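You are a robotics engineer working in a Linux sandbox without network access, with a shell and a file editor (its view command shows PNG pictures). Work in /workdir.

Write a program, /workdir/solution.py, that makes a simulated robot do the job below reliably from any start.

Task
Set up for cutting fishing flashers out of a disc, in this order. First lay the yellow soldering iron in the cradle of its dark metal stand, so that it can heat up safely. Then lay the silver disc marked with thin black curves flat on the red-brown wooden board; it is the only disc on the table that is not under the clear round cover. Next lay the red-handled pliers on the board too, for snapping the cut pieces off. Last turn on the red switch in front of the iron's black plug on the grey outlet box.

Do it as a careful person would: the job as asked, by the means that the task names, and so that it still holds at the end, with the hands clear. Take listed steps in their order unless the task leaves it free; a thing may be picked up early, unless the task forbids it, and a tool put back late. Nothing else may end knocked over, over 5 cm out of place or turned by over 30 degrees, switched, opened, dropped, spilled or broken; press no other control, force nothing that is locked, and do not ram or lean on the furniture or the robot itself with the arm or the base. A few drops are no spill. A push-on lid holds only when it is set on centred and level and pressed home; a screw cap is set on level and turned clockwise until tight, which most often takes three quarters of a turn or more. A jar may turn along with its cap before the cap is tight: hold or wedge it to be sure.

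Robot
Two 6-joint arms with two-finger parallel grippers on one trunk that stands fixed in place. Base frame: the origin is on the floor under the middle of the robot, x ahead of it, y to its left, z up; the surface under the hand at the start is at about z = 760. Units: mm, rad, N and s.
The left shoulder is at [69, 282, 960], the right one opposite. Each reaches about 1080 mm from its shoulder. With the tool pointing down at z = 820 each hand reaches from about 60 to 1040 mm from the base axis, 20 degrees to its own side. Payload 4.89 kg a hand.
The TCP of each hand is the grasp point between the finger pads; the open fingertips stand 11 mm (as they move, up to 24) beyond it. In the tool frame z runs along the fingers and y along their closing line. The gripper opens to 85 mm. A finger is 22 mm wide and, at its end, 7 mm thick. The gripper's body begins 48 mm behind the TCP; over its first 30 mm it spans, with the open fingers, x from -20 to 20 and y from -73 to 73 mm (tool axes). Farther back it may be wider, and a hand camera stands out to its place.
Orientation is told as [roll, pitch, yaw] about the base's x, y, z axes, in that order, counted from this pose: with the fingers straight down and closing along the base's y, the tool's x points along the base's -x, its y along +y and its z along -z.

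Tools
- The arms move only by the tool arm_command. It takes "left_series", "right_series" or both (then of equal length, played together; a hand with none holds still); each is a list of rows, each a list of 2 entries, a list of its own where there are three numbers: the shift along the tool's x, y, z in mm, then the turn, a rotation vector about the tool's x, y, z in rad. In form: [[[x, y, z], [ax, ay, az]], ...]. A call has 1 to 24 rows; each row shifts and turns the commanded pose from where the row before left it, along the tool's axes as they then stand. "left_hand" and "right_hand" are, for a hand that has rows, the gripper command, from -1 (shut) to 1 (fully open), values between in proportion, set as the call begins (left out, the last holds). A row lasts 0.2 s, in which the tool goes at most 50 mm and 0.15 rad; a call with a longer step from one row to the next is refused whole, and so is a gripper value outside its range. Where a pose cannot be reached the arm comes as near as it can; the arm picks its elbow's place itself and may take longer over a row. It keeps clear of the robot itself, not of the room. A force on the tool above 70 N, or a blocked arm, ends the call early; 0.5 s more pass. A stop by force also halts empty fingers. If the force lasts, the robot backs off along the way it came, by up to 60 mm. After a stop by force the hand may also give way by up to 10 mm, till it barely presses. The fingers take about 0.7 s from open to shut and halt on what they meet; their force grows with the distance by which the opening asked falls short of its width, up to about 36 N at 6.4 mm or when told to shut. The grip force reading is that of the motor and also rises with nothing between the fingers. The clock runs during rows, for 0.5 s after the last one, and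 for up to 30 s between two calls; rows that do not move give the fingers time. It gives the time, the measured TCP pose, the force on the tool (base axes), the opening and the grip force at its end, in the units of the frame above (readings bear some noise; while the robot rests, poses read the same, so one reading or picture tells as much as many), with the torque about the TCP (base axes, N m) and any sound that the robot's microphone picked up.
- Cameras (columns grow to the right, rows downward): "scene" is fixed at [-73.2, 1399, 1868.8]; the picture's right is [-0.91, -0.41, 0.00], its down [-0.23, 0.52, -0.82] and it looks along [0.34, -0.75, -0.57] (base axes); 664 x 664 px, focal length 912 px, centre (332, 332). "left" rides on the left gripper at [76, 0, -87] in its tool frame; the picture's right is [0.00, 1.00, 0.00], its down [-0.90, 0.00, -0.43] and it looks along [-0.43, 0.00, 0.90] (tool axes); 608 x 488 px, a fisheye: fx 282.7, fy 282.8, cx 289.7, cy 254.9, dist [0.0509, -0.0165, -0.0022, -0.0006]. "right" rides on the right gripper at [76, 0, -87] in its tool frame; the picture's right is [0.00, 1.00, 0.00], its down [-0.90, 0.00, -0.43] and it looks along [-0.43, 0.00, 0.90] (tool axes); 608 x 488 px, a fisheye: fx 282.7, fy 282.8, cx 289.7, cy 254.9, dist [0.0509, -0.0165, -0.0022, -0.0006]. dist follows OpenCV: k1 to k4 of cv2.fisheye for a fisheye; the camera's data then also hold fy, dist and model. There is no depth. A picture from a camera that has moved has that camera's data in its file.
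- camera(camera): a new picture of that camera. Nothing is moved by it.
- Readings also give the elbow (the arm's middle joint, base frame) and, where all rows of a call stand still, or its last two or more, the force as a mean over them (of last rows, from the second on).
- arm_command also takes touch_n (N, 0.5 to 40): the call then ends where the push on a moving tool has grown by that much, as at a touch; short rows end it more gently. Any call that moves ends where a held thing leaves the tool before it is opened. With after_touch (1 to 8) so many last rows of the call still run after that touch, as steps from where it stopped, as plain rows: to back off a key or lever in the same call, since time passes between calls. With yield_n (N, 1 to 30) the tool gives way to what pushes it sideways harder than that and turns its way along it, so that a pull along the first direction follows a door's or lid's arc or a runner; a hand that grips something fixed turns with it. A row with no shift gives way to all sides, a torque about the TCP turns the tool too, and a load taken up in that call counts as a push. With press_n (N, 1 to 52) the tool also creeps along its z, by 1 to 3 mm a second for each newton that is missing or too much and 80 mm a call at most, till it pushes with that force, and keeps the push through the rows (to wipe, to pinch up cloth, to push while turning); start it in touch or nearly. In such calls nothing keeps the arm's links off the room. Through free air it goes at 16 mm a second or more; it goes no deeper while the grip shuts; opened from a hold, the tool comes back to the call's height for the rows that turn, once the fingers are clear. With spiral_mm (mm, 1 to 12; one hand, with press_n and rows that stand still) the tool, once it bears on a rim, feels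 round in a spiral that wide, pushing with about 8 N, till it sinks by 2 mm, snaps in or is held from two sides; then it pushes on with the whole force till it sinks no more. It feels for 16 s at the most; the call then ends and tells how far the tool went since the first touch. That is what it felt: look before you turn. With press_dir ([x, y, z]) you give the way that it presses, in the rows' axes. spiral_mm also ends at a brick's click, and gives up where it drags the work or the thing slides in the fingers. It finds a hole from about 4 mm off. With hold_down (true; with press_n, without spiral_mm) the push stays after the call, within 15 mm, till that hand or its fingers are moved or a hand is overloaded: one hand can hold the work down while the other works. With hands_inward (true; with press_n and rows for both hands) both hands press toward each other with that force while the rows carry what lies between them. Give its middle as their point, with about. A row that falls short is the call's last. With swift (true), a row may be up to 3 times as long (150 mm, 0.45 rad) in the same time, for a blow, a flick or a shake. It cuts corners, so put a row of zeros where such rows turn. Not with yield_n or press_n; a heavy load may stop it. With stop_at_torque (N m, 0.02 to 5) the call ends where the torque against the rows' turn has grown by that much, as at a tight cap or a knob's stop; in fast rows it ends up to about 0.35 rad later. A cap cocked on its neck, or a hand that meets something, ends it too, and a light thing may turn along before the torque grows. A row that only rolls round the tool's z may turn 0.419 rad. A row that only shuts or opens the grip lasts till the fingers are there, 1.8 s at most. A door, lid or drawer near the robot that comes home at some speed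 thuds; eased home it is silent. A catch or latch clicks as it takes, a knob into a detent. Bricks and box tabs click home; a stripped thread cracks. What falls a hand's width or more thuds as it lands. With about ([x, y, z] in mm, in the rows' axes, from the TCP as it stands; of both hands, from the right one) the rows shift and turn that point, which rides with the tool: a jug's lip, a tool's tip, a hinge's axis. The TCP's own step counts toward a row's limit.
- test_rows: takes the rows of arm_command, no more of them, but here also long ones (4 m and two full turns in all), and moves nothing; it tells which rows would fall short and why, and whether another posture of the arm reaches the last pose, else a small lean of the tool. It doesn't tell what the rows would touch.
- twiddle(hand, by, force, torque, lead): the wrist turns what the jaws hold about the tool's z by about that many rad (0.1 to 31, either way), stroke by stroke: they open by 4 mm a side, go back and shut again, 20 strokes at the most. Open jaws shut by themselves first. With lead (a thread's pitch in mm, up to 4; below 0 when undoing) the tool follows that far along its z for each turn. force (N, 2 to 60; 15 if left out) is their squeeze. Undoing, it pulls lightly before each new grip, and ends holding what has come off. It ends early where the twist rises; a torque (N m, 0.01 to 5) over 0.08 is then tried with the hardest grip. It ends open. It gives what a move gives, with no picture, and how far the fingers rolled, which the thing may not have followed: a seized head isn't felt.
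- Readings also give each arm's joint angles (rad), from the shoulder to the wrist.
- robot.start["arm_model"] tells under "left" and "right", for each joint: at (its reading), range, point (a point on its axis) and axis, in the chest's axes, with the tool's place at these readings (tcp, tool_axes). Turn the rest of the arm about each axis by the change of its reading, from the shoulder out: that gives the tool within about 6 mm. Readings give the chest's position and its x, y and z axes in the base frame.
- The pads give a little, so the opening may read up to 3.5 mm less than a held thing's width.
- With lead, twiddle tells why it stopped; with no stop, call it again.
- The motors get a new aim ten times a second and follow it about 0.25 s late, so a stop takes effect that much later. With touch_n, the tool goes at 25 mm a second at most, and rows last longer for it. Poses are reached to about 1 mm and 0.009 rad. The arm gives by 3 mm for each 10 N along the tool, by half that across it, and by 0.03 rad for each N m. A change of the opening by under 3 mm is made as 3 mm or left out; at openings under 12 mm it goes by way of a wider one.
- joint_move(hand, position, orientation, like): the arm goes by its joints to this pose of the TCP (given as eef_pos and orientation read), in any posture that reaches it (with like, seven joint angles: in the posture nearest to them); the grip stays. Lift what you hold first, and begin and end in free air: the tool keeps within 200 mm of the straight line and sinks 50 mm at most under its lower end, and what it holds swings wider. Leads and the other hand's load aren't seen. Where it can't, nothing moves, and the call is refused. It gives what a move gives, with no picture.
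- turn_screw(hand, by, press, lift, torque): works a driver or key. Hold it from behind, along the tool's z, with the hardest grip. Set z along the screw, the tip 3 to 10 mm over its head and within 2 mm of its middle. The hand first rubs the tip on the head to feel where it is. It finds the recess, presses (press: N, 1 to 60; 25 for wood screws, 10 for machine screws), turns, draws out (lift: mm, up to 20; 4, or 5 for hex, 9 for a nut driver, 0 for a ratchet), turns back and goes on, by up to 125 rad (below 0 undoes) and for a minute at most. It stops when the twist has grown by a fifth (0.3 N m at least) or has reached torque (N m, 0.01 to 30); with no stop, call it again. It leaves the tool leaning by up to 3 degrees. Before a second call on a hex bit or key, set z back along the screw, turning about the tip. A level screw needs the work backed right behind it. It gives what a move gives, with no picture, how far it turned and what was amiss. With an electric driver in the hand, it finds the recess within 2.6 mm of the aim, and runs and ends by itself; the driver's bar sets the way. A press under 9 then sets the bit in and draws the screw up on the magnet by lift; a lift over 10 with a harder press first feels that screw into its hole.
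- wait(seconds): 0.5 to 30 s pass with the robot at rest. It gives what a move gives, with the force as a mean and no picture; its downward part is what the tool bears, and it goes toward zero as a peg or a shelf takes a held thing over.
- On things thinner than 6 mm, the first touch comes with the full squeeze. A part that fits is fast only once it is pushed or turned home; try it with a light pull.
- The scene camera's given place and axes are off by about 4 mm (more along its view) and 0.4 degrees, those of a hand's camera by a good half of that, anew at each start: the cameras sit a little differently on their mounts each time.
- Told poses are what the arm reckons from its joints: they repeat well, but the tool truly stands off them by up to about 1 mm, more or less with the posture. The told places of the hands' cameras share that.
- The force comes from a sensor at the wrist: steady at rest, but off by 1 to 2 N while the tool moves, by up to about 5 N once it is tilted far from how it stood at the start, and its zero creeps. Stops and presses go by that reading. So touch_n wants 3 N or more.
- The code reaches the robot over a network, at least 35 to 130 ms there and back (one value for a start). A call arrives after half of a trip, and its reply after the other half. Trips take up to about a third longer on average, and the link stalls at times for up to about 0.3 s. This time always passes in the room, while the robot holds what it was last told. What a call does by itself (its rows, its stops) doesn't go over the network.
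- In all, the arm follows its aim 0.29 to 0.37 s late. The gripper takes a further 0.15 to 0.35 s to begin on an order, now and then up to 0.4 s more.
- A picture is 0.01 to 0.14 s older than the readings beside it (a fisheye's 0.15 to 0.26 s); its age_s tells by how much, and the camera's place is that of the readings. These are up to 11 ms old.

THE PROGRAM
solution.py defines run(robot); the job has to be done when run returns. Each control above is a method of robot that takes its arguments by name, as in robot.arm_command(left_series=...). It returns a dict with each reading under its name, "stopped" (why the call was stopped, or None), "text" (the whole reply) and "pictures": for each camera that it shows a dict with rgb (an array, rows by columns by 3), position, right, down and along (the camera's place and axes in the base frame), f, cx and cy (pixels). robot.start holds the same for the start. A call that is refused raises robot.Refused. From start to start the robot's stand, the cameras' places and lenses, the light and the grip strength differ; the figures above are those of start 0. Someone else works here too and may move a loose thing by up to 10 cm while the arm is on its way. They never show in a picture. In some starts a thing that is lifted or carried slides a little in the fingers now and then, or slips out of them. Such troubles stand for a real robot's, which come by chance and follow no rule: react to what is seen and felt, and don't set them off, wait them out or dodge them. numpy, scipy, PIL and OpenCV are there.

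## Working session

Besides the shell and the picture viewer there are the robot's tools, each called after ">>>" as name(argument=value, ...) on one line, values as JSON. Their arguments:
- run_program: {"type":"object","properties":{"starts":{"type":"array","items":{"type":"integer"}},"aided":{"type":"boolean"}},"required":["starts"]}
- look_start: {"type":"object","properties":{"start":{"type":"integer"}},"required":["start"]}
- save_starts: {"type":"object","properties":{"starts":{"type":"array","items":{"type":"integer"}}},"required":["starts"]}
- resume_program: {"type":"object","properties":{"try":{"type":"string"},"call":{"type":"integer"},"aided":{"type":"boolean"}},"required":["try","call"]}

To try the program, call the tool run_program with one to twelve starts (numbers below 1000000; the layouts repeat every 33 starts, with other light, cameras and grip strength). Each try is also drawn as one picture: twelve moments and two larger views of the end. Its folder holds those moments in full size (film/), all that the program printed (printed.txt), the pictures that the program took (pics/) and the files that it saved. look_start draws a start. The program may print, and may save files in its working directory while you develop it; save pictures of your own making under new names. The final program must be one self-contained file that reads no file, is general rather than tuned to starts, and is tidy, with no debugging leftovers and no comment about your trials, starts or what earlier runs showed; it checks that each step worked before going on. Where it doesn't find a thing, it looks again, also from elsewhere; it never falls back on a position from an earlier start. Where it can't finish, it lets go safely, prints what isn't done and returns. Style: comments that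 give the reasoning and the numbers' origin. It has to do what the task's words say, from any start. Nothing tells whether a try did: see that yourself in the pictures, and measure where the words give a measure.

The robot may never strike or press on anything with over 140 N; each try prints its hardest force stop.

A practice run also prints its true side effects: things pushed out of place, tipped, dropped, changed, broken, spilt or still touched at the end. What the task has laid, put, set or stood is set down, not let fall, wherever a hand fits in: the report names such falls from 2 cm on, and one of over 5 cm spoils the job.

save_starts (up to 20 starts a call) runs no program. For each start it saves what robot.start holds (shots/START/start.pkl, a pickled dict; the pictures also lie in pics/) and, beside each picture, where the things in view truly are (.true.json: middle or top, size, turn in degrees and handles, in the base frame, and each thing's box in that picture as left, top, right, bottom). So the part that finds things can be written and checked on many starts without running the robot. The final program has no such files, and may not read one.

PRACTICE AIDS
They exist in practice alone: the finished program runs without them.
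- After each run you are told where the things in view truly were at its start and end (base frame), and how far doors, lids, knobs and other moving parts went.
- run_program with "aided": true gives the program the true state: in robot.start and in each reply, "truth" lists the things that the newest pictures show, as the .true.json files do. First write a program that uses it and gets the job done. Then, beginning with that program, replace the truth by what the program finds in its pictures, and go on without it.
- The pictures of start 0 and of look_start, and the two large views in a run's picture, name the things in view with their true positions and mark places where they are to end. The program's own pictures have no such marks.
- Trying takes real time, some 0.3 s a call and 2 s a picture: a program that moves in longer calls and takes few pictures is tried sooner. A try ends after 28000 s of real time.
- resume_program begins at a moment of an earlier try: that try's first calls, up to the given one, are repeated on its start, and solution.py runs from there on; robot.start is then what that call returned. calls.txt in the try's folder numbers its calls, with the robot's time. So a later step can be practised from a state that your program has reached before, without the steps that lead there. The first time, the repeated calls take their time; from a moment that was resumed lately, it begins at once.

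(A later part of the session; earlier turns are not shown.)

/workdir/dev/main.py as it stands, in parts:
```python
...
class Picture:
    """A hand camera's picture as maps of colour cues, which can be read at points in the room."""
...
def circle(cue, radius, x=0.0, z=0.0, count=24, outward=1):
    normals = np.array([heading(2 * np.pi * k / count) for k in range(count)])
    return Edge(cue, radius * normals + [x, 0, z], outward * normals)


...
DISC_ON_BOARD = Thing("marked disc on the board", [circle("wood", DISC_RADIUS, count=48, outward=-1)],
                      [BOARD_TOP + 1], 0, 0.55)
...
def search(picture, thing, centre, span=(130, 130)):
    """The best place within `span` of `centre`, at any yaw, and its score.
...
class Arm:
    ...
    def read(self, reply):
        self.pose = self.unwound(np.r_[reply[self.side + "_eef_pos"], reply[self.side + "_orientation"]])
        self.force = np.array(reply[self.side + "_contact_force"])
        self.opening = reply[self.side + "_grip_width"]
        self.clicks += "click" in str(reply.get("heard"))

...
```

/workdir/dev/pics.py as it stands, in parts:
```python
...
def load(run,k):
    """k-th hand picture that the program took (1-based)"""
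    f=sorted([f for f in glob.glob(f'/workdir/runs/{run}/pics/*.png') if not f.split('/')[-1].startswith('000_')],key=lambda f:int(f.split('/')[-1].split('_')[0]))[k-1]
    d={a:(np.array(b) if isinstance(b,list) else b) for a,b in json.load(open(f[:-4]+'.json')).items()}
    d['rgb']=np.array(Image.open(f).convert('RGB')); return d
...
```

>>> run_program(starts=[83,84,85,86,87,88,89,90,91,92,93,94])

```text
start 83: the program ran to its end; ended at 320 s after 157 calls; force stops 0; side effects: none; picture: runs/023_start83/film.png
truly, at the start (base frame, mm): soldering iron middle [762.0, 153.0, 782.0], turned -90.0 degrees; iron stand cradle top [550.0, 40.0, 784.0], turned -90.0 degrees; marked disc middle [460.0, 320.0, 847.0], turned -90.0 degrees; teak board middle [750.0, 385.0, 766.0], turned -90.0 degrees; pliers middle [673.0, -343.0, 768.0], turned -72.0 degrees; first outlet switch middle [801.0, -197.0, 802.0], turned to -14.0 degrees (shut -14.0, open 14.0); brass wool middle [655.0, -165.0, 785.0], turned -70.0 degrees; tip cleaner pot middle [655.0, -165.0, 779.0], turned -70.0 degrees; iron stand middle [550.0, 50.0, 787.0], turned -90.0 degrees; bead jar lid middle [460.0, 320.0, 839.0], turned -90.0 degrees; bead jar middle [460.0, 320.0, 801.0], turned -90.0 degrees; second outlet switch middle [801.0, -300.0, 802.0], turned to -14.0 degrees (shut -14.0, open 14.0); soldering iron plug middle [875.0, -197.0, 827.0], turned -90.0 degrees; fume fan plug middle [875.0, -300.0, 827.0], turned -90.0 degrees; dusty carbon filter middle [969.0, 360.0, 854.0], turned -90.0 degrees; fume fan switch middle [1010.0, 320.0, 916.0], turned to -14.0 degrees (shut -14.0, open 14.0)
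truly, at the end (base frame, mm): soldering iron middle [550.0, 33.0, 801.0], turned -90.0 degrees; iron stand cradle top [550.0, 40.0, 784.0], turned -90.0 degrees; marked disc middle [715.0, 456.0, 773.0], turned -75.0 degrees; teak board middle [750.0, 385.0, 766.0], turned -90.0 degrees; pliers middle [709.0, 278.0, 780.0], turned -136.0 degrees; bead jar lid middle [460.0, 320.0, 839.0], turned -90.0 degrees; bead jar middle [460.0, 320.0, 801.0], turned -90.0 degrees; steel dish middle [665.0, 700.0, 771.0], turned -87.0 degrees; pierced flasher leaf middle [666.0, 700.0, 765.0], turned -85.0 degrees
truly, parts that move: first outlet switch turns from -14 (shut) to 14 (open) degrees: -14 at the start, -14 to 14 on the way, 14 at the end; second outlet switch turns from -14 (shut) to 14 (open) degrees: -14 at the start, -14 to -14 on the way, -14 at the end; fume fan switch turns from -14 (shut) to 14 (open) degrees: -14 at the start, -14 to -14 on the way, -14 at the end; right tackle box latch turns from 0 (shut) to 80 (open) degrees: -0 at the start, -0 to -0 on the way, -0 at the end; third outlet switch turns from -14 (shut) to 14 (open) degrees: -14 at the start, -14 to -14 on the way, -14 at the end
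Setback while trying to lay the pliers on the board: it slipped out of the fingers.
All done.

start 84: the program ran to its end; ended at 220 s after 114 calls; force stops 0; side effects: none; picture: runs/023_start84/film.png
truly, at the start (base frame, mm): soldering iron middle [712.0, 153.0, 782.0], turned -90.0 degrees; iron stand cradle top [500.0, 40.0, 784.0], turned -90.0 degrees; marked disc middle [410.0, 320.0, 847.0], turned -90.0 degrees; teak board middle [700.0, 385.0, 766.0], turned -90.0 degrees; pliers middle [623.0, -343.0, 768.0], turned -72.0 degrees; first outlet switch middle [751.0, -197.0, 802.0], turned to -14.0 degrees (shut -14.0, open 14.0); brass wool middle [605.0, -165.0, 785.0], turned -70.0 degrees; tip cleaner pot middle [605.0, -165.0, 779.0], turned -70.0 degrees; bead jar lid middle [410.0, 320.0, 839.0], turned -90.0 degrees; bead jar middle [410.0, 320.0, 801.0], turned -90.0 degrees; iron stand middle [500.0, 50.0, 787.0], turned -90.0 degrees; second outlet switch middle [751.0, -300.0, 802.0], turned to -14.0 degrees (shut -14.0, open 14.0); soldering iron plug middle [825.0, -197.0, 827.0], turned -90.0 degrees; fume fan plug middle [825.0, -300.0, 827.0], turned -90.0 degrees; third outlet switch middle [751.0, -403.0, 802.0], turned to -14.0 degrees (shut -14.0, open 14.0); dusty carbon filter middle [919.0, 360.0, 854.0], turned -90.0 degrees
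truly, at the end (base frame, mm): soldering iron middle [500.0, 32.0, 801.0], turned -90.0 degrees; iron stand cradle top [500.0, 40.0, 784.0], turned -90.0 degrees; marked disc middle [667.0, 459.0, 773.0], turned -75.0 degrees; teak board middle [700.0, 385.0, 766.0], turned -90.0 degrees; pliers middle [646.0, 294.0, 780.0], turned -136.0 degrees; bead jar lid middle [410.0, 320.0, 839.0], turned -90.0 degrees; bead jar middle [410.0, 320.0, 801.0], turned -90.0 degrees; steel dish middle [615.0, 700.0, 771.0], turned -87.0 degrees; pierced flasher leaf middle [616.0, 700.0, 765.0], turned -85.0 degrees; third outlet switch middle [751.0, -403.0, 802.0], turned to -14.0 degrees (shut -14.0, open 14.0)
truly, parts that move: first outlet switch turns from -14 (shut) to 14 (open) degrees: -14 at the start, -14 to 14 on the way, 14 at the end; second outlet switch turns from -14 (shut) to 14 (open) degrees: -14 at the start, -14 to -14 on the way, -14 at the end; third outlet switch turns from -14 (shut) to 14 (open) degrees: -14 at the start, -14 to -14 on the way, -14 at the end; fume fan switch turns from -14 (shut) to 14 (open) degrees: -14 at the start, -14 to -14 on the way, -14 at the end
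All done.

start 85: the program ran to its end; ended at 375 s after 224 calls; force stops 0; side effects: none; picture: runs/023_start85/film.png
truly, at the start (base frame, mm): soldering iron middle [762.0, 103.0, 782.0], turned -90.0 degrees; iron stand cradle top [550.0, -10.0, 784.0], turned -90.0 degrees; marked disc middle [460.0, 270.0, 847.0], turned -90.0 degrees; teak board middle [750.0, 335.0, 766.0], turned -90.0 degrees; pliers middle [673.0, -393.0, 768.0], turned -72.0 degrees; first outlet switch middle [801.0, -247.0, 802.0], turned to -14.0 degrees (shut -14.0, open 14.0); brass wool middle [655.0, -215.0, 785.0], turned -70.0 degrees; tip cleaner pot middle [655.0, -215.0, 779.0], turned -70.0 degrees; bead jar lid middle [460.0, 270.0, 839.0], turned -90.0 degrees; second outlet switch middle [801.0, -350.0, 802.0], turned to -14.0 degrees (shut -14.0, open 14.0); bead jar middle [460.0, 270.0, 801.0], turned -90.0 degrees; soldering iron plug middle [875.0, -247.0, 827.0], turned -90.0 degrees; fume fan plug middle [875.0, -350.0, 827.0], turned -90.0 degrees; fume fan switch middle [1010.0, 270.0, 916.0], turned to -14.0 degrees (shut -14.0, open 14.0); dusty carbon filter middle [969.0, 310.0, 854.0], turned -90.0 degrees; iron stand middle [550.0, 0.0, 787.0], turned -90.0 degrees
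truly, at the end (base frame, mm): soldering iron middle [550.0, -20.0, 800.0], turned -90.0 degrees; iron stand cradle top [550.0, -10.0, 784.0], turned -90.0 degrees; marked disc middle [692.0, 385.0, 773.0], turned -78.0 degrees; teak board middle [750.0, 335.0, 766.0], turned -90.0 degrees; pliers middle [697.0, 244.0, 780.0], turned -135.0 degrees; bead jar lid middle [460.0, 270.0, 839.0], turned -90.0 degrees; bead jar middle [460.0, 270.0, 801.0], turned -90.0 degrees; steel dish middle [665.0, 650.0, 771.0], turned -87.0 degrees; pierced flasher leaf middle [666.0, 650.0, 765.0], turned -85.0 degrees; brass wool middle [655.0, -215.0, 785.0], turned -70.0 degrees; tip cleaner pot middle [655.0, -215.0, 779.0], turned -70.0 degrees
truly, parts that move: first outlet switch turns from -14 (shut) to 14 (open) degrees: -14 at the start, -14 to 14 on the way, 14 at the end; second outlet switch turns from -14 (shut) to 14 (open) degrees: -14 at the start, -14 to -14 on the way, -14 at the end; fume fan switch turns from -14 (shut) to 14 (open) degrees: -14 at the start, -14 to -14 on the way, -14 at the end; right tackle box latch turns from 0 (shut) to 80 (open) degrees: -0 at the start, -0 to -0 on the way, -0 at the end; third outlet switch turns from -14 (shut) to 14 (open) degrees: -14 at the start, -14 to -14 on the way, -14 at the end
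Setback while trying to lay the disc on the board: it slipped out of the fingers.
Setback while trying to lay the pliers on the board: it slipped out of the fingers.
Setback while trying to lay the pliers on the board: it slipped out of the fingers.
Setback while trying to lay the pliers on the board: it slipped out of the fingers.
All done.

start 86: the program ran to its end; ended at 222 s after 113 calls; force stops 0; side effects: none; picture: runs/023_start86/film.png
truly, at the start (base frame, mm): soldering iron middle [812.0, 53.0, 782.0], turned -90.0 degrees; iron stand cradle top [600.0, -60.0, 784.0], turned -90.0 degrees; marked disc middle [510.0, 220.0, 847.0], turned -90.0 degrees; teak board middle [800.0, 285.0, 766.0], turned -90.0 degrees; pliers middle [723.0, -443.0, 768.0], turned -72.0 degrees; first outlet switch middle [851.0, -297.0, 802.0], turned to -14.0 degrees (shut -14.0, open 14.0); bead jar lid middle [510.0, 220.0, 839.0], turned -90.0 degrees; brass wool middle [705.0, -265.0, 785.0], turned -70.0 degrees; tip cleaner pot middle [705.0, -265.0, 779.0], turned -70.0 degrees; bead jar middle [510.0, 220.0, 801.0], turned -90.0 degrees; second outlet switch middle [851.0, -400.0, 802.0], turned to -14.0 degrees (shut -14.0, open 14.0); soldering iron plug middle [925.0, -297.0, 827.0], turned -90.0 degrees; iron stand middle [600.0, -50.0, 787.0], turned -90.0 degrees; fume fan plug middle [925.0, -400.0, 827.0], turned -90.0 degrees; third outlet switch middle [851.0, -503.0, 802.0], turned to -14.0 degrees (shut -14.0, open 14.0); soldering iron cord middle [993.0, -162.0, 784.0]
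truly, at the end (base frame, mm): soldering iron middle [601.0, -62.0, 801.0], turned -89.0 degrees; iron stand cradle top [600.0, -60.0, 784.0], turned -90.0 degrees; marked disc middle [770.0, 355.0, 773.0], turned -75.0 degrees; teak board middle [800.0, 285.0, 766.0], turned -90.0 degrees; pliers middle [756.0, 196.0, 780.0], turned -134.0 degrees; first outlet switch middle [853.0, -297.0, 802.0], turned to 14.0 degrees (shut -14.0, open 14.0); bead jar lid middle [510.0, 220.0, 839.0], turned -90.0 degrees; bead jar middle [510.0, 220.0, 801.0], turned -90.0 degrees; spoilt leaf middle [503.0, 750.0, 765.0], turned -82.0 degrees; red scrap tray middle [520.0, 750.0, 771.0], turned -90.0 degrees; spoilt leaf middle [539.0, 750.0, 765.0], turned 103.0 degrees; steel dish middle [715.0, 600.0, 771.0], turned -87.0 degrees; pierced flasher leaf middle [716.0, 600.0, 765.0], turned -85.0 degrees; brass wool middle [706.0, -265.0, 785.0], turned -71.0 degrees
truly, parts that move: first outlet switch turns from -14 (shut) to 14 (open) degrees: -14 at the start, -14 to 14 on the way, 14 at the end; second outlet switch turns from -14 (shut) to 14 (open) degrees: -14 at the start, -14 to -14 on the way, -14 at the end; third outlet switch turns from -14 (shut) to 14 (open) degrees: -14 at the start, -14 to -14 on the way, -14 at the end; fume fan switch turns from -14 (shut) to 14 (open) degrees: -14 at the start, -14 to -14 on the way, -14 at the end; right tackle box latch turns from 0 (shut) to 80 (open) degrees: -0 at the start, -0 to -0 on the way, -0 at the end
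All done.

start 87: the program ran to its end; ended at 223 s after 118 calls; force stops 0; side effects: none; picture: runs/023_start87/film.png
truly, at the start (base frame, mm): soldering iron middle [762.0, 53.0, 782.0], turned -90.0 degrees; iron stand cradle top [550.0, -60.0, 784.0], turned -90.0 degrees; marked disc middle [460.0, 220.0, 847.0], turned -90.0 degrees; teak board middle [750.0, 285.0, 766.0], turned -90.0 degrees; pliers middle [673.0, -443.0, 768.0], turned -72.0 degrees; first outlet switch middle [801.0, -297.0, 802.0], turned to -14.0 degrees (shut -14.0, open 14.0); bead jar lid middle [460.0, 220.0, 839.0], turned -90.0 degrees; bead jar middle [460.0, 220.0, 801.0], turned -90.0 degrees; brass wool middle [655.0, -265.0, 785.0], turned -70.0 degrees; tip cleaner pot middle [655.0, -265.0, 779.0], turned -70.0 degrees; iron stand middle [550.0, -50.0, 787.0], turned -90.0 degrees; dusty carbon filter middle [969.0, 260.0, 854.0], turned -90.0 degrees; fume fan middle [998.0, 260.0, 835.0], turned -90.0 degrees; steel dish middle [665.0, 600.0, 771.0], turned -87.0 degrees; pierced flasher leaf middle [666.0, 600.0, 765.0], turned -85.0 degrees; spindle cover middle [815.0, 585.0, 788.0], turned -90.0 degrees
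truly, at the end (base frame, mm): soldering iron middle [550.0, -64.0, 801.0], turned -90.0 degrees; iron stand cradle top [550.0, -60.0, 784.0], turned -90.0 degrees; marked disc middle [720.0, 355.0, 773.0], turned -75.0 degrees; teak board middle [750.0, 285.0, 766.0], turned -90.0 degrees; pliers middle [700.0, 197.0, 780.0], turned -135.0 degrees; first outlet switch middle [803.0, -297.0, 802.0], turned to 14.0 degrees (shut -14.0, open 14.0); bead jar lid middle [460.0, 220.0, 839.0], turned -90.0 degrees; bead jar middle [460.0, 220.0, 801.0], turned -90.0 degrees; steel dish middle [665.0, 600.0, 771.0], turned -87.0 degrees; spoilt leaf middle [453.0, 750.0, 765.0], turned -82.0 degrees; pierced flasher leaf middle [666.0, 600.0, 765.0], turned -85.0 degrees; red scrap tray middle [470.0, 750.0, 771.0], turned -90.0 degrees; spoilt leaf middle [489.0, 750.0, 765.0], turned 103.0 degrees; tip cleaner pot middle [655.0, -265.0, 779.0], turned -70.0 degrees
truly, parts that move: first outlet switch turns from -14 (shut) to 14 (open) degrees: -14 at the start, -14 to 14 on the way, 14 at the end; fume fan switch turns from -14 (shut) to 14 (open) degrees: -14 at the start, -14 to -14 on the way, -14 at the end; second outlet switch turns from -14 (shut) to 14 (open) degrees: -14 at the start, -14 to -14 on the way, -14 at the end; right tackle box latch turns from 0 (shut) to 80 (open) degrees: -0 at the start, -0 to -0 on the way, -0 at the end; third outlet switch turns from -14 (shut) to 14 (open) degrees: -14 at the start, -14 to -14 on the way, -14 at the end
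All done.

start 88: the program ran to its end; ended at 218 s after 113 calls; force stops 0; side effects: none; picture: runs/023_start88/film.png
truly, at the start (base frame, mm): soldering iron middle [712.0, 203.0, 782.0], turned -90.0 degrees; iron stand cradle top [500.0, 90.0, 784.0], turned -90.0 degrees; marked disc middle [410.0, 370.0, 847.0], turned -90.0 degrees; teak board middle [700.0, 435.0, 766.0], turned -90.0 degrees; pliers middle [623.0, -293.0, 768.0], turned -72.0 degrees; first outlet switch middle [751.0, -147.0, 802.0], turned to -14.0 degrees (shut -14.0, open 14.0); bead jar lid middle [410.0, 370.0, 839.0], turned -90.0 degrees; brass wool middle [605.0, -115.0, 785.0], turned -70.0 degrees; tip cleaner pot middle [605.0, -115.0, 779.0], turned -70.0 degrees; bead jar middle [410.0, 370.0, 801.0], turned -90.0 degrees; second outlet switch middle [751.0, -250.0, 802.0], turned to -14.0 degrees (shut -14.0, open 14.0); soldering iron plug middle [825.0, -147.0, 827.0], turned -90.0 degrees; fume fan plug middle [825.0, -250.0, 827.0], turned -90.0 degrees; iron stand middle [500.0, 100.0, 787.0], turned -90.0 degrees; third outlet switch middle [751.0, -353.0, 802.0], turned to -14.0 degrees (shut -14.0, open 14.0); dusty carbon filter middle [919.0, 410.0, 854.0], turned -90.0 degrees
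truly, at the end (base frame, mm): soldering iron middle [500.0, 86.0, 801.0], turned -90.0 degrees; iron stand cradle top [500.0, 90.0, 784.0], turned -90.0 degrees; marked disc middle [668.0, 507.0, 773.0], turned -75.0 degrees; teak board middle [700.0, 435.0, 766.0], turned -90.0 degrees; pliers middle [647.0, 346.0, 780.0], turned -135.0 degrees; first outlet switch middle [753.0, -147.0, 802.0], turned to 14.0 degrees (shut -14.0, open 14.0); bead jar lid middle [410.0, 370.0, 839.0], turned -90.0 degrees; bead jar middle [410.0, 370.0, 801.0], turned -90.0 degrees; rinse bowl middle [676.0, -770.0, 901.0], turned -90.0 degrees; third outlet switch middle [751.0, -353.0, 802.0], turned to -14.0 degrees (shut -14.0, open 14.0); steel dish middle [615.0, 750.0, 771.0], turned -87.0 degrees; pierced flasher leaf middle [616.0, 750.0, 765.0], turned -85.0 degrees
truly, parts that move: first outlet switch turns from -14 (shut) to 14 (open) degrees: -14 at the start, -14 to 14 on the way, 14 at the end; second outlet switch turns from -14 (shut) to 14 (open) degrees: -14 at the start, -14 to -14 on the way, -14 at the end; third outlet switch turns from -14 (shut) to 14 (open) degrees: -14 at the start, -14 to -14 on the way, -14 at the end; fume fan switch turns from -14 (shut) to 14 (open) degrees: -14 at the start, -14 to -14 on the way, -14 at the end; right tackle box latch turns from 0 (shut) to 80 (open) degrees: -0 at the start, -0 to -0 on the way, -0 at the end
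All done.

start 89: the program ran to its end; ended at 219 s after 115 calls; force stops 0; side effects: none; picture: runs/023_start89/film.png
truly, at the start (base frame, mm): soldering iron middle [712.0, 53.0, 782.0], turned -90.0 degrees; iron stand cradle top [500.0, -60.0, 784.0], turned -90.0 degrees; marked disc middle [410.0, 220.0, 847.0], turned -90.0 degrees; teak board middle [700.0, 285.0, 766.0], turned -90.0 degrees; pliers middle [623.0, -443.0, 768.0], turned -72.0 degrees; first outlet switch middle [751.0, -297.0, 802.0], turned to -14.0 degrees (shut -14.0, open 14.0); bead jar lid middle [410.0, 220.0, 839.0], turned -90.0 degrees; bead jar middle [410.0, 220.0, 801.0], turned -90.0 degrees; second outlet switch middle [751.0, -400.0, 802.0], turned to -14.0 degrees (shut -14.0, open 14.0); fume fan plug middle [825.0, -400.0, 827.0], turned -90.0 degrees; brass wool middle [605.0, -265.0, 785.0], turned -70.0 degrees; soldering iron plug middle [825.0, -297.0, 827.0], turned -90.0 degrees; third outlet switch middle [751.0, -503.0, 802.0], turned to -14.0 degrees (shut -14.0, open 14.0); tip cleaner pot middle [605.0, -265.0, 779.0], turned -70.0 degrees; iron stand middle [500.0, -50.0, 787.0], turned -90.0 degrees; soldering iron cord middle [893.0, -162.0, 784.0]
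truly, at the end (base frame, mm): soldering iron middle [500.0, -66.0, 801.0], turned -90.0 degrees; iron stand cradle top [500.0, -60.0, 784.0], turned -90.0 degrees; marked disc middle [666.0, 358.0, 773.0], turned -75.0 degrees; teak board middle [700.0, 285.0, 766.0], turned -90.0 degrees; pliers middle [650.0, 196.0, 780.0], turned -134.0 degrees; first outlet switch middle [753.0, -297.0, 802.0], turned to 14.0 degrees (shut -14.0, open 14.0); bead jar middle [410.0, 220.0, 801.0], turned -90.0 degrees; steel dish middle [615.0, 600.0, 771.0], turned -87.0 degrees; pierced flasher leaf middle [616.0, 600.0, 765.0], turned -85.0 degrees; brass wool middle [605.0, -265.0, 785.0], turned -70.0 degrees; red scrap tray middle [420.0, 750.0, 771.0], turned -90.0 degrees; spoilt leaf middle [403.0, 750.0, 765.0], turned -82.0 degrees; spoilt leaf middle [439.0, 750.0, 765.0], turned 103.0 degrees; tip cleaner pot middle [605.0, -265.0, 779.0], turned -70.0 degrees; third outlet switch middle [751.0, -503.0, 802.0], turned to -14.0 degrees (shut -14.0, open 14.0); second outlet switch middle [751.0, -400.0, 802.0], turned to -14.0 degrees (shut -14.0, open 14.0)
truly, parts that move: first outlet switch turns from -14 (shut) to 14 (open) degrees: -14 at the start, -14 to 14 on the way, 14 at the end; second outlet switch turns from -14 (shut) to 14 (open) degrees: -14 at the start, -14 to -14 on the way, -14 at the end; third outlet switch turns from -14 (shut) to 14 (open) degrees: -14 at the start, -14 to -14 on the way, -14 at the end; fume fan switch turns from -14 (shut) to 14 (open) degrees: -14 at the start, -14 to -14 on the way, -14 at the end
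All done.

start 90: the program ran to its end; ended at 229 s after 114 calls; force stops 0; side effects: none; picture: runs/023_start90/film.png
truly, at the start (base frame, mm): soldering iron middle [762.0, 153.0, 782.0], turned -90.0 degrees; iron stand cradle top [550.0, 40.0, 784.0], turned -90.0 degrees; marked disc middle [460.0, 320.0, 847.0], turned -90.0 degrees; teak board middle [750.0, 385.0, 766.0], turned -90.0 degrees; pliers middle [673.0, -343.0, 768.0], turned -72.0 degrees; first outlet switch middle [801.0, -197.0, 802.0], turned to -14.0 degrees (shut -14.0, open 14.0); bead jar lid middle [460.0, 320.0, 839.0], turned -90.0 degrees; brass wool middle [655.0, -165.0, 785.0], turned -70.0 degrees; bead jar middle [460.0, 320.0, 801.0], turned -90.0 degrees; tip cleaner pot middle [655.0, -165.0, 779.0], turned -70.0 degrees; soldering iron plug middle [875.0, -197.0, 827.0], turned -90.0 degrees; second outlet switch middle [801.0, -300.0, 802.0], turned to -14.0 degrees (shut -14.0, open 14.0); iron stand middle [550.0, 50.0, 787.0], turned -90.0 degrees; fume fan plug middle [875.0, -300.0, 827.0], turned -90.0 degrees; third outlet switch middle [801.0, -403.0, 802.0], turned to -14.0 degrees (shut -14.0, open 14.0); soldering iron cord middle [943.0, -62.0, 784.0]
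truly, at the end (base frame, mm): soldering iron middle [550.0, 28.0, 800.0], turned -90.0 degrees; iron stand cradle top [550.0, 40.0, 784.0], turned -90.0 degrees; marked disc middle [716.0, 456.0, 773.0], turned -75.0 degrees; teak board middle [750.0, 385.0, 766.0], turned -90.0 degrees; pliers middle [696.0, 288.0, 780.0], turned -135.0 degrees; first outlet switch middle [803.0, -197.0, 802.0], turned to 14.0 degrees (shut -14.0, open 14.0); bead jar lid middle [460.0, 320.0, 839.0], turned -90.0 degrees; bead jar middle [460.0, 320.0, 801.0], turned -90.0 degrees; steel dish middle [665.0, 700.0, 771.0], turned -87.0 degrees; pierced flasher leaf middle [666.0, 700.0, 765.0], turned -85.0 degrees
truly, parts that move: first outlet switch turns from -14 (shut) to 14 (open) degrees: -14 at the start, -14 to 14 on the way, 14 at the end; second outlet switch turns from -14 (shut) to 14 (open) degrees: -14 at the start, -14 to -14 on the way, -14 at the end; third outlet switch turns from -14 (shut) to 14 (open) degrees: -14 at the start, -14 to -14 on the way, -14 at the end; fume fan switch turns from -14 (shut) to 14 (open) degrees: -14 at the start, -14 to -14 on the way, -14 at the end; right tackle box latch turns from 0 (shut) to 80 (open) degrees: -0 at the start, -0 to -0 on the way, -0 at the end
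All done.

start 91: the program ran to its end; ended at 248 s after 136 calls; force stops 0; side effects: none; picture: runs/023_start91/film.png
truly, at the start (base frame, mm): soldering iron middle [712.0, 153.0, 782.0], turned -90.0 degrees; iron stand cradle top [500.0, 40.0, 784.0], turned -90.0 degrees; marked disc middle [410.0, 320.0, 847.0], turned -90.0 degrees; teak board middle [700.0, 385.0, 766.0], turned -90.0 degrees; pliers middle [623.0, -343.0, 768.0], turned -72.0 degrees; first outlet switch middle [751.0, -197.0, 802.0], turned to -14.0 degrees (shut -14.0, open 14.0); brass wool middle [605.0, -165.0, 785.0], turned -70.0 degrees; tip cleaner pot middle [605.0, -165.0, 779.0], turned -70.0 degrees; bead jar lid middle [410.0, 320.0, 839.0], turned -90.0 degrees; bead jar middle [410.0, 320.0, 801.0], turned -90.0 degrees; second outlet switch middle [751.0, -300.0, 802.0], turned to -14.0 degrees (shut -14.0, open 14.0); soldering iron plug middle [825.0, -197.0, 827.0], turned -90.0 degrees; iron stand middle [500.0, 50.0, 787.0], turned -90.0 degrees; fume fan plug middle [825.0, -300.0, 827.0], turned -90.0 degrees; third outlet switch middle [751.0, -403.0, 802.0], turned to -14.0 degrees (shut -14.0, open 14.0); dusty carbon filter middle [919.0, 360.0, 854.0], turned -90.0 degrees
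truly, at the end (base frame, mm): soldering iron middle [500.0, 30.0, 800.0], turned -90.0 degrees; iron stand cradle top [500.0, 40.0, 784.0], turned -90.0 degrees; marked disc middle [666.0, 457.0, 773.0], turned -74.0 degrees; teak board middle [700.0, 385.0, 766.0], turned -90.0 degrees; pliers middle [657.0, 280.0, 780.0], turned -136.0 degrees; bead jar lid middle [410.0, 320.0, 839.0], turned -90.0 degrees; bead jar middle [410.0, 320.0, 801.0], turned -90.0 degrees; steel dish middle [615.0, 700.0, 771.0], turned -87.0 degrees; pierced flasher leaf middle [616.0, 700.0, 765.0], turned -85.0 degrees; third outlet switch middle [751.0, -403.0, 802.0], turned to -14.0 degrees (shut -14.0, open 14.0)
truly, parts that move: first outlet switch turns from -14 (shut) to 14 (open) degrees: -14 at the start, -14 to 14 on the way, 14 at the end; second outlet switch turns from -14 (shut) to 14 (open) degrees: -14 at the start, -14 to -14 on the way, -14 at the end; third outlet switch turns from -14 (shut) to 14 (open) degrees: -14 at the start, -14 to -14 on the way, -14 at the end; fume fan switch turns from -14 (shut) to 14 (open) degrees: -14 at the start, -14 to -14 on the way, -14 at the end
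Setback while trying to lay the pliers on the board: it slipped out of the fingers.
All done.

start 92: the program ran to its end; ended at 224 s after 113 calls; force stops 0; side effects: none; picture: runs/023_start92/film.png
truly, at the start (base frame, mm): soldering iron middle [762.0, 103.0, 782.0], turned -90.0 degrees; iron stand cradle top [550.0, -10.0, 784.0], turned -90.0 degrees; marked disc middle [460.0, 270.0, 847.0], turned -90.0 degrees; teak board middle [750.0, 335.0, 766.0], turned -90.0 degrees; pliers middle [673.0, -393.0, 768.0], turned -72.0 degrees; first outlet switch middle [801.0, -247.0, 802.0], turned to -14.0 degrees (shut -14.0, open 14.0); brass wool middle [655.0, -215.0, 785.0], turned -70.0 degrees; tip cleaner pot middle [655.0, -215.0, 779.0], turned -70.0 degrees; bead jar lid middle [460.0, 270.0, 839.0], turned -90.0 degrees; soldering iron plug middle [875.0, -247.0, 827.0], turned -90.0 degrees; second outlet switch middle [801.0, -350.0, 802.0], turned to -14.0 degrees (shut -14.0, open 14.0); fume fan plug middle [875.0, -350.0, 827.0], turned -90.0 degrees; bead jar middle [460.0, 270.0, 801.0], turned -90.0 degrees; third outlet switch middle [801.0, -453.0, 802.0], turned to -14.0 degrees (shut -14.0, open 14.0); iron stand middle [550.0, 0.0, 787.0], turned -90.0 degrees; soldering iron cord middle [943.0, -112.0, 784.0]
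truly, at the end (base frame, mm): soldering iron middle [551.0, -16.0, 801.0], turned -89.0 degrees; iron stand cradle top [550.0, -10.0, 784.0], turned -90.0 degrees; marked disc middle [715.0, 407.0, 773.0], turned -75.0 degrees; teak board middle [750.0, 335.0, 766.0], turned -90.0 degrees; pliers middle [694.0, 241.0, 780.0], turned -135.0 degrees; bead jar lid middle [460.0, 270.0, 839.0], turned -90.0 degrees; bead jar middle [460.0, 270.0, 801.0], turned -90.0 degrees; steel dish middle [665.0, 650.0, 771.0], turned -87.0 degrees; pierced flasher leaf middle [666.0, 650.0, 765.0], turned -85.0 degrees; brass wool middle [655.0, -215.0, 785.0], turned -70.0 degrees; tip cleaner pot middle [655.0, -215.0, 779.0], turned -70.0 degrees
truly, parts that move: first outlet switch turns from -14 (shut) to 14 (open) degrees: -14 at the start, -14 to 14 on the way, 14 at the end; second outlet switch turns from -14 (shut) to 14 (open) degrees: -14 at the start, -14 to -14 on the way, -14 at the end; third outlet switch turns from -14 (shut) to 14 (open) degrees: -14 at the start, -14 to -14 on the way, -14 at the end; fume fan switch turns from -14 (shut) to 14 (open) degrees: -14 at the start, -14 to -14 on the way, -14 at the end
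All done.

start 93: the program ran to its end; ended at 220 s after 117 calls; force stops 0; side effects: none; picture: runs/023_start93/film.png
truly, at the start (base frame, mm): soldering iron middle [712.0, 53.0, 782.0], turned -90.0 degrees; iron stand cradle top [500.0, -60.0, 784.0], turned -90.0 degrees; marked disc middle [410.0, 220.0, 847.0], turned -90.0 degrees; teak board middle [700.0, 285.0, 766.0], turned -90.0 degrees; pliers middle [623.0, -443.0, 768.0], turned -72.0 degrees; first outlet switch middle [751.0, -297.0, 802.0], turned to -14.0 degrees (shut -14.0, open 14.0); bead jar lid middle [410.0, 220.0, 839.0], turned -90.0 degrees; bead jar middle [410.0, 220.0, 801.0], turned -90.0 degrees; brass wool middle [605.0, -265.0, 785.0], turned -70.0 degrees; tip cleaner pot middle [605.0, -265.0, 779.0], turned -70.0 degrees; iron stand middle [500.0, -50.0, 787.0], turned -90.0 degrees; second outlet switch middle [751.0, -400.0, 802.0], turned to -14.0 degrees (shut -14.0, open 14.0); soldering iron plug middle [825.0, -297.0, 827.0], turned -90.0 degrees; fume fan plug middle [825.0, -400.0, 827.0], turned -90.0 degrees; third outlet switch middle [751.0, -503.0, 802.0], turned to -14.0 degrees (shut -14.0, open 14.0); dusty carbon filter middle [919.0, 260.0, 854.0], turned -90.0 degrees
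truly, at the end (base frame, mm): soldering iron middle [500.0, -65.0, 801.0], turned -90.0 degrees; iron stand cradle top [500.0, -60.0, 784.0], turned -90.0 degrees; marked disc middle [668.0, 358.0, 773.0], turned -75.0 degrees; teak board middle [700.0, 285.0, 766.0], turned -90.0 degrees; pliers middle [650.0, 199.0, 780.0], turned -134.0 degrees; first outlet switch middle [753.0, -297.0, 802.0], turned to 14.0 degrees (shut -14.0, open 14.0); bead jar lid middle [410.0, 220.0, 839.0], turned -90.0 degrees; bead jar middle [410.0, 220.0, 801.0], turned -90.0 degrees; steel dish middle [615.0, 600.0, 771.0], turned -87.0 degrees; pierced flasher leaf middle [616.0, 600.0, 765.0], turned -85.0 degrees; brass wool middle [605.0, -265.0, 785.0], turned -70.0 degrees; tip cleaner pot middle [605.0, -265.0, 779.0], turned -70.0 degrees; third outlet switch middle [751.0, -503.0, 802.0], turned to -14.0 degrees (shut -14.0, open 14.0); second outlet switch middle [751.0, -400.0, 802.0], turned to -14.0 degrees (shut -14.0, open 14.0); rough flasher leaf middle [615.0, 734.0, 761.0], turned -70.0 degrees; spindle cover middle [765.0, 585.0, 788.0], turned -90.0 degrees
truly, parts that move: first outlet switch turns from -14 (shut) to 14 (open) degrees: -14 at the start, -14 to 14 on the way, 14 at the end; second outlet switch turns from -14 (shut) to 14 (open) degrees: -14 at the start, -14 to -14 on the way, -14 at the end; third outlet switch turns from -14 (shut) to 14 (open) degrees: -14 at the start, -14 to -14 on the way, -14 at the end; fume fan switch turns from -14 (shut) to 14 (open) degrees: -14 at the start, -14 to -14 on the way, -14 at the end; right tackle box latch turns from 0 (shut) to 80 (open) degrees: -0 at the start, -0 to -0 on the way, -0 at the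 end
All done.

start 94: the program ran to its end; ended at 228 s after 159 calls; force stops 0; side effects: marked disc was let fall 5 cm into its place; picture: runs/023_start94/film.png
truly, at the start (base frame, mm): soldering iron middle [762.0, 153.0, 782.0], turned -90.0 degrees; iron stand cradle top [550.0, 40.0, 784.0], turned -90.0 degrees; marked disc middle [460.0, 320.0, 847.0], turned -90.0 degrees; teak board middle [750.0, 385.0, 766.0], turned -90.0 degrees; pliers middle [673.0, -343.0, 768.0], turned -72.0 degrees; first outlet switch middle [801.0, -197.0, 802.0], turned to -14.0 degrees (shut -14.0, open 14.0); bead jar lid middle [460.0, 320.0, 839.0], turned -90.0 degrees; bead jar middle [460.0, 320.0, 801.0], turned -90.0 degrees; brass wool middle [655.0, -165.0, 785.0], turned -70.0 degrees; iron stand middle [550.0, 50.0, 787.0], turned -90.0 degrees; tip cleaner pot middle [655.0, -165.0, 779.0], turned -70.0 degrees; dusty carbon filter middle [969.0, 360.0, 854.0], turned -90.0 degrees; second outlet switch middle [801.0, -300.0, 802.0], turned to -14.0 degrees (shut -14.0, open 14.0); soldering iron plug middle [875.0, -197.0, 827.0], turned -90.0 degrees; fume fan switch middle [1010.0, 320.0, 916.0], turned to -14.0 degrees (shut -14.0, open 14.0); fume fan middle [998.0, 360.0, 835.0], turned -90.0 degrees
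truly, at the end (base frame, mm): soldering iron middle [551.0, 32.0, 801.0], turned -89.0 degrees; iron stand cradle top [550.0, 40.0, 784.0], turned -90.0 degrees; marked disc middle [625.0, 436.0, 773.0], turned -90.0 degrees; teak board middle [750.0, 385.0, 766.0], turned -90.0 degrees; pliers middle [673.0, -343.0, 768.0], turned -72.0 degrees; first outlet switch middle [801.0, -197.0, 802.0], turned to -14.0 degrees (shut -14.0, open 14.0); bead jar lid middle [460.0, 320.0, 839.0], turned -90.0 degrees; bead jar middle [460.0, 320.0, 801.0], turned -90.0 degrees; steel dish middle [665.0, 700.0, 771.0], turned -87.0 degrees; pierced flasher leaf middle [666.0, 700.0, 765.0], turned -85.0 degrees
truly, parts that move: first outlet switch turns from -14 (shut) to 14 (open) degrees: -14 at the start, -14 to -14 on the way, -14 at the end; second outlet switch turns from -14 (shut) to 14 (open) degrees: -14 at the start, -14 to -14 on the way, -14 at the end; fume fan switch turns from -14 (shut) to 14 (open) degrees: -14 at the start, -14 to -14 on the way, -14 at the end
Setback while trying to lay the disc on the board: it slipped out of the fingers.
Setback while trying to lay the disc on the board: the marked disc could not be found.
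Setback while trying to lay the disc on the board: the marked disc could not be found.
Setback while trying to lay the disc on the board: the marked disc could not be found.
Setback while trying to lay the disc on the board: the marked disc could not be found.
Setback while trying to lay the disc on the board: the marked disc could not be found.
Not done: lay the disc on the board; lay the pliers on the board; turn on the iron's switch.
```

```bash
cd /workdir && cp dev/main.py dev/main_v4.py; for s in 85 94; do n=$(grep -n SETBACK runs/023_start$s/log.txt | head -1 | cut -d: -f1); sed -n "$((n-4)),$((n+7))p" runs/023_start$s/log.txt | cut -c1-190; echo; done
```

```text
  74.1   refine jar under the disc [458.1 267.7 866.6 -93.2deg] -> [458.1 267.7 874.1 -93.2deg] s=0.00
  76.2 L grip 0 -> 1.2 F [-0.7 -1.4 -4.9] 
  77.7 L move [489.1 321.4 873.6] [-90.   0. -30.] {'step': 8} err [-0.6 -0.5  0.2] F [-0.9 -1.6 -5.4] w 1.2 el 1.68  
  79.7 L move [535.6 402.  878.6] [-90.   0. -30.] {'step': 20} err [-0.2  1.3  0.1] F [-0.8 -2.1 -5.1] w 1.2 el 1.45  
  83.1 SETBACK it slipped out of the fingers
  83.1 L move [726.4 450.1 873.7] [-54.   0. -15.] {'step': 22} err [ 0.7 -0.4  0.4] F [-0.3 -1.6 -3.2] w 0.0 el 1.19  stopped in row 14 (left hand): the held thing left the tool; the comma
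  84.1 L grip 0 -> 0.0 F [-0.6 -1.3 -2.9] 
  86.1 L move [739.8 496.6 909.5] [-54.    0.1 -15. ] {'step': 15} err [-0.4 -0.1 -0.3] F [-0.3 -1.7 -3.5] w 0.0 el 1.02  
  87.3 L move [739.4 496.5 920. ] [-54.    0.1 -15. ] {'step': 25} err [-0.1  0.1  0. ] F [ 0.3 -1.4 -3.4] w 0.0 el 1.01  
  90.6 L move [725.9 412.6 956.5] [  0.  -14.3  -0.7] {'opening': 85.0} err [ 0.5 -0.   0.3] F [ 0.9 -0.3  0.7] w 84.8 el 1.71  
  90.6 L PICTURE 14 w 84.8
  90.6   refine marked disc on the board [716.4 412.7 772.0 0.0deg] -> [689.6 383.4 773.8 0.0deg] s=0.99

  71.3   refine jar under the disc [463.3 318.0 865.2 -93.5deg] -> [463.3 318.0 872.7 -93.5deg] s=0.00
  73.3 L grip 0 -> 1.1 F [-3.  3.  3.] 
  75.0 L move [494.3 371.6 872.2] [-90.   0. -30.] {'step': 8} err [-0.3  0.2 -0.4] F [-2.7  2.4  3. ] w 1.1 el 1.62  
  76.9 L move [540.8 452.2 877.2] [-90.   0. -30.] {'step': 20} err [ 0.3 -0.3 -0.1] F [-2.9  1.5  3.5] w 1.1 el 1.36  
  79.5 SETBACK it slipped out of the fingers
  79.5 L move [732.8 501.  873.7] [-54.   0. -15.] {'step': 22} err [-56.6 -15.    1.5] F [-1.6  1.1  2.5] w 0.0 el 1.15  stopped in row 10 (left hand): the held thing left the tool; the com
  80.4 L grip 0 -> 0.0 F [-1.9  1.1  2.5] 
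  82.4 L move [694.6 536.9 901. ] [-64.6  -0.1 -19.8] {'step': 15} err [-0.4  0.3 -0.5] F [-1.9  0.9  1.9] w 0.0 el 0.94  
  83.5 L move [694.2 537.2 920. ] [-64.6   0.  -19.8] {'step': 25} err [ 0.6 -0.1  0.3] F [-2.2  1.   2.4] w 0.0 el 0.92  
  87.1 L move [732.3 464.2 956.5] [  0.  -14.3   3.8] {'opening': 85.0} err [-0.2 -0.4  0.4] F [-1.  -0.7  0.3] w 85.3 el 1.69  
  87.1 L PICTURE 14 w 85.3
  87.1   refine marked disc on the board [722.8 463.6 772.0 0.0deg] -> [722.7 460.0 785.8 0.0deg] s=-0.01
```

```bash
cd /workdir
cat > dev/t_disc.py <<'EOF'
import sys,glob,re,numpy as np
sys.path.insert(0,'/workdir/dev')
import main as M, pics
np.set_printoptions(suppress=True,precision=2,linewidth=200)
def pic(run,k):
    p=M.Picture(pics.load(run,k),85.); red=p.cues['red']+p.cues['wood']
    p.cues['disc']=np.minimum(p.cues['olive'],2)*(1-red)-red
    return p
T=M.DISC_ON_BOARD._replace(edges=[M.circle('disc',60,count=48)])
print('94',M.search(pic('023_start94',14),T,(700,450)))
res=[];neg=[]
for d in sorted(glob.glob('/workdir/runs/0[12][839]_*')):
    try: L=open(d+'/log.txt').read().split('\n')
    except: continue
    run=d.split('/')[-1]
    for i,l in enumerate(L):
        if 'refine marked disc on' in l and 'PICTURE' in L[i-1] and run!='023_start94':
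            k=int(L[i-1].split()[3]); p=np.array(re.findall(r'\[(-?[\d.]+) (-?[\d.]+) (-?[\d.]+)',l)[1],float)
            n,s=M.search(pic(run,k),T,p); res.append([np.linalg.norm(n[:2]-p[:2]),n[2],s,float(l.split('s=')[1])])
            neg.append(M.search(pic(run,10),T,p)[1]); break
a=np.array(res);print(len(a),a.min(0),a.max(0),'no disc',np.sort(neg)[-5:])
EOF
python3 dev/t_disc.py; awk '$2>82 && $2<88' runs/023_start94/calls.txt
```

```text
94 (array([630.24, 435.52, 774.31,   0.  ,   0.  ]), np.float64(0.9663207858216529))
35 [  0.   773.     1.     0.98] [  0.84 781.18   1.     1.  ] no disc [0.22 0.22 0.22 0.22 0.23]
51 82.4 s arm_command
52 83.5 s arm_command
53 83.5 s test_rows
54 87.1 s arm_command
55 87.1 s camera
56 87.3 s test_rows
```

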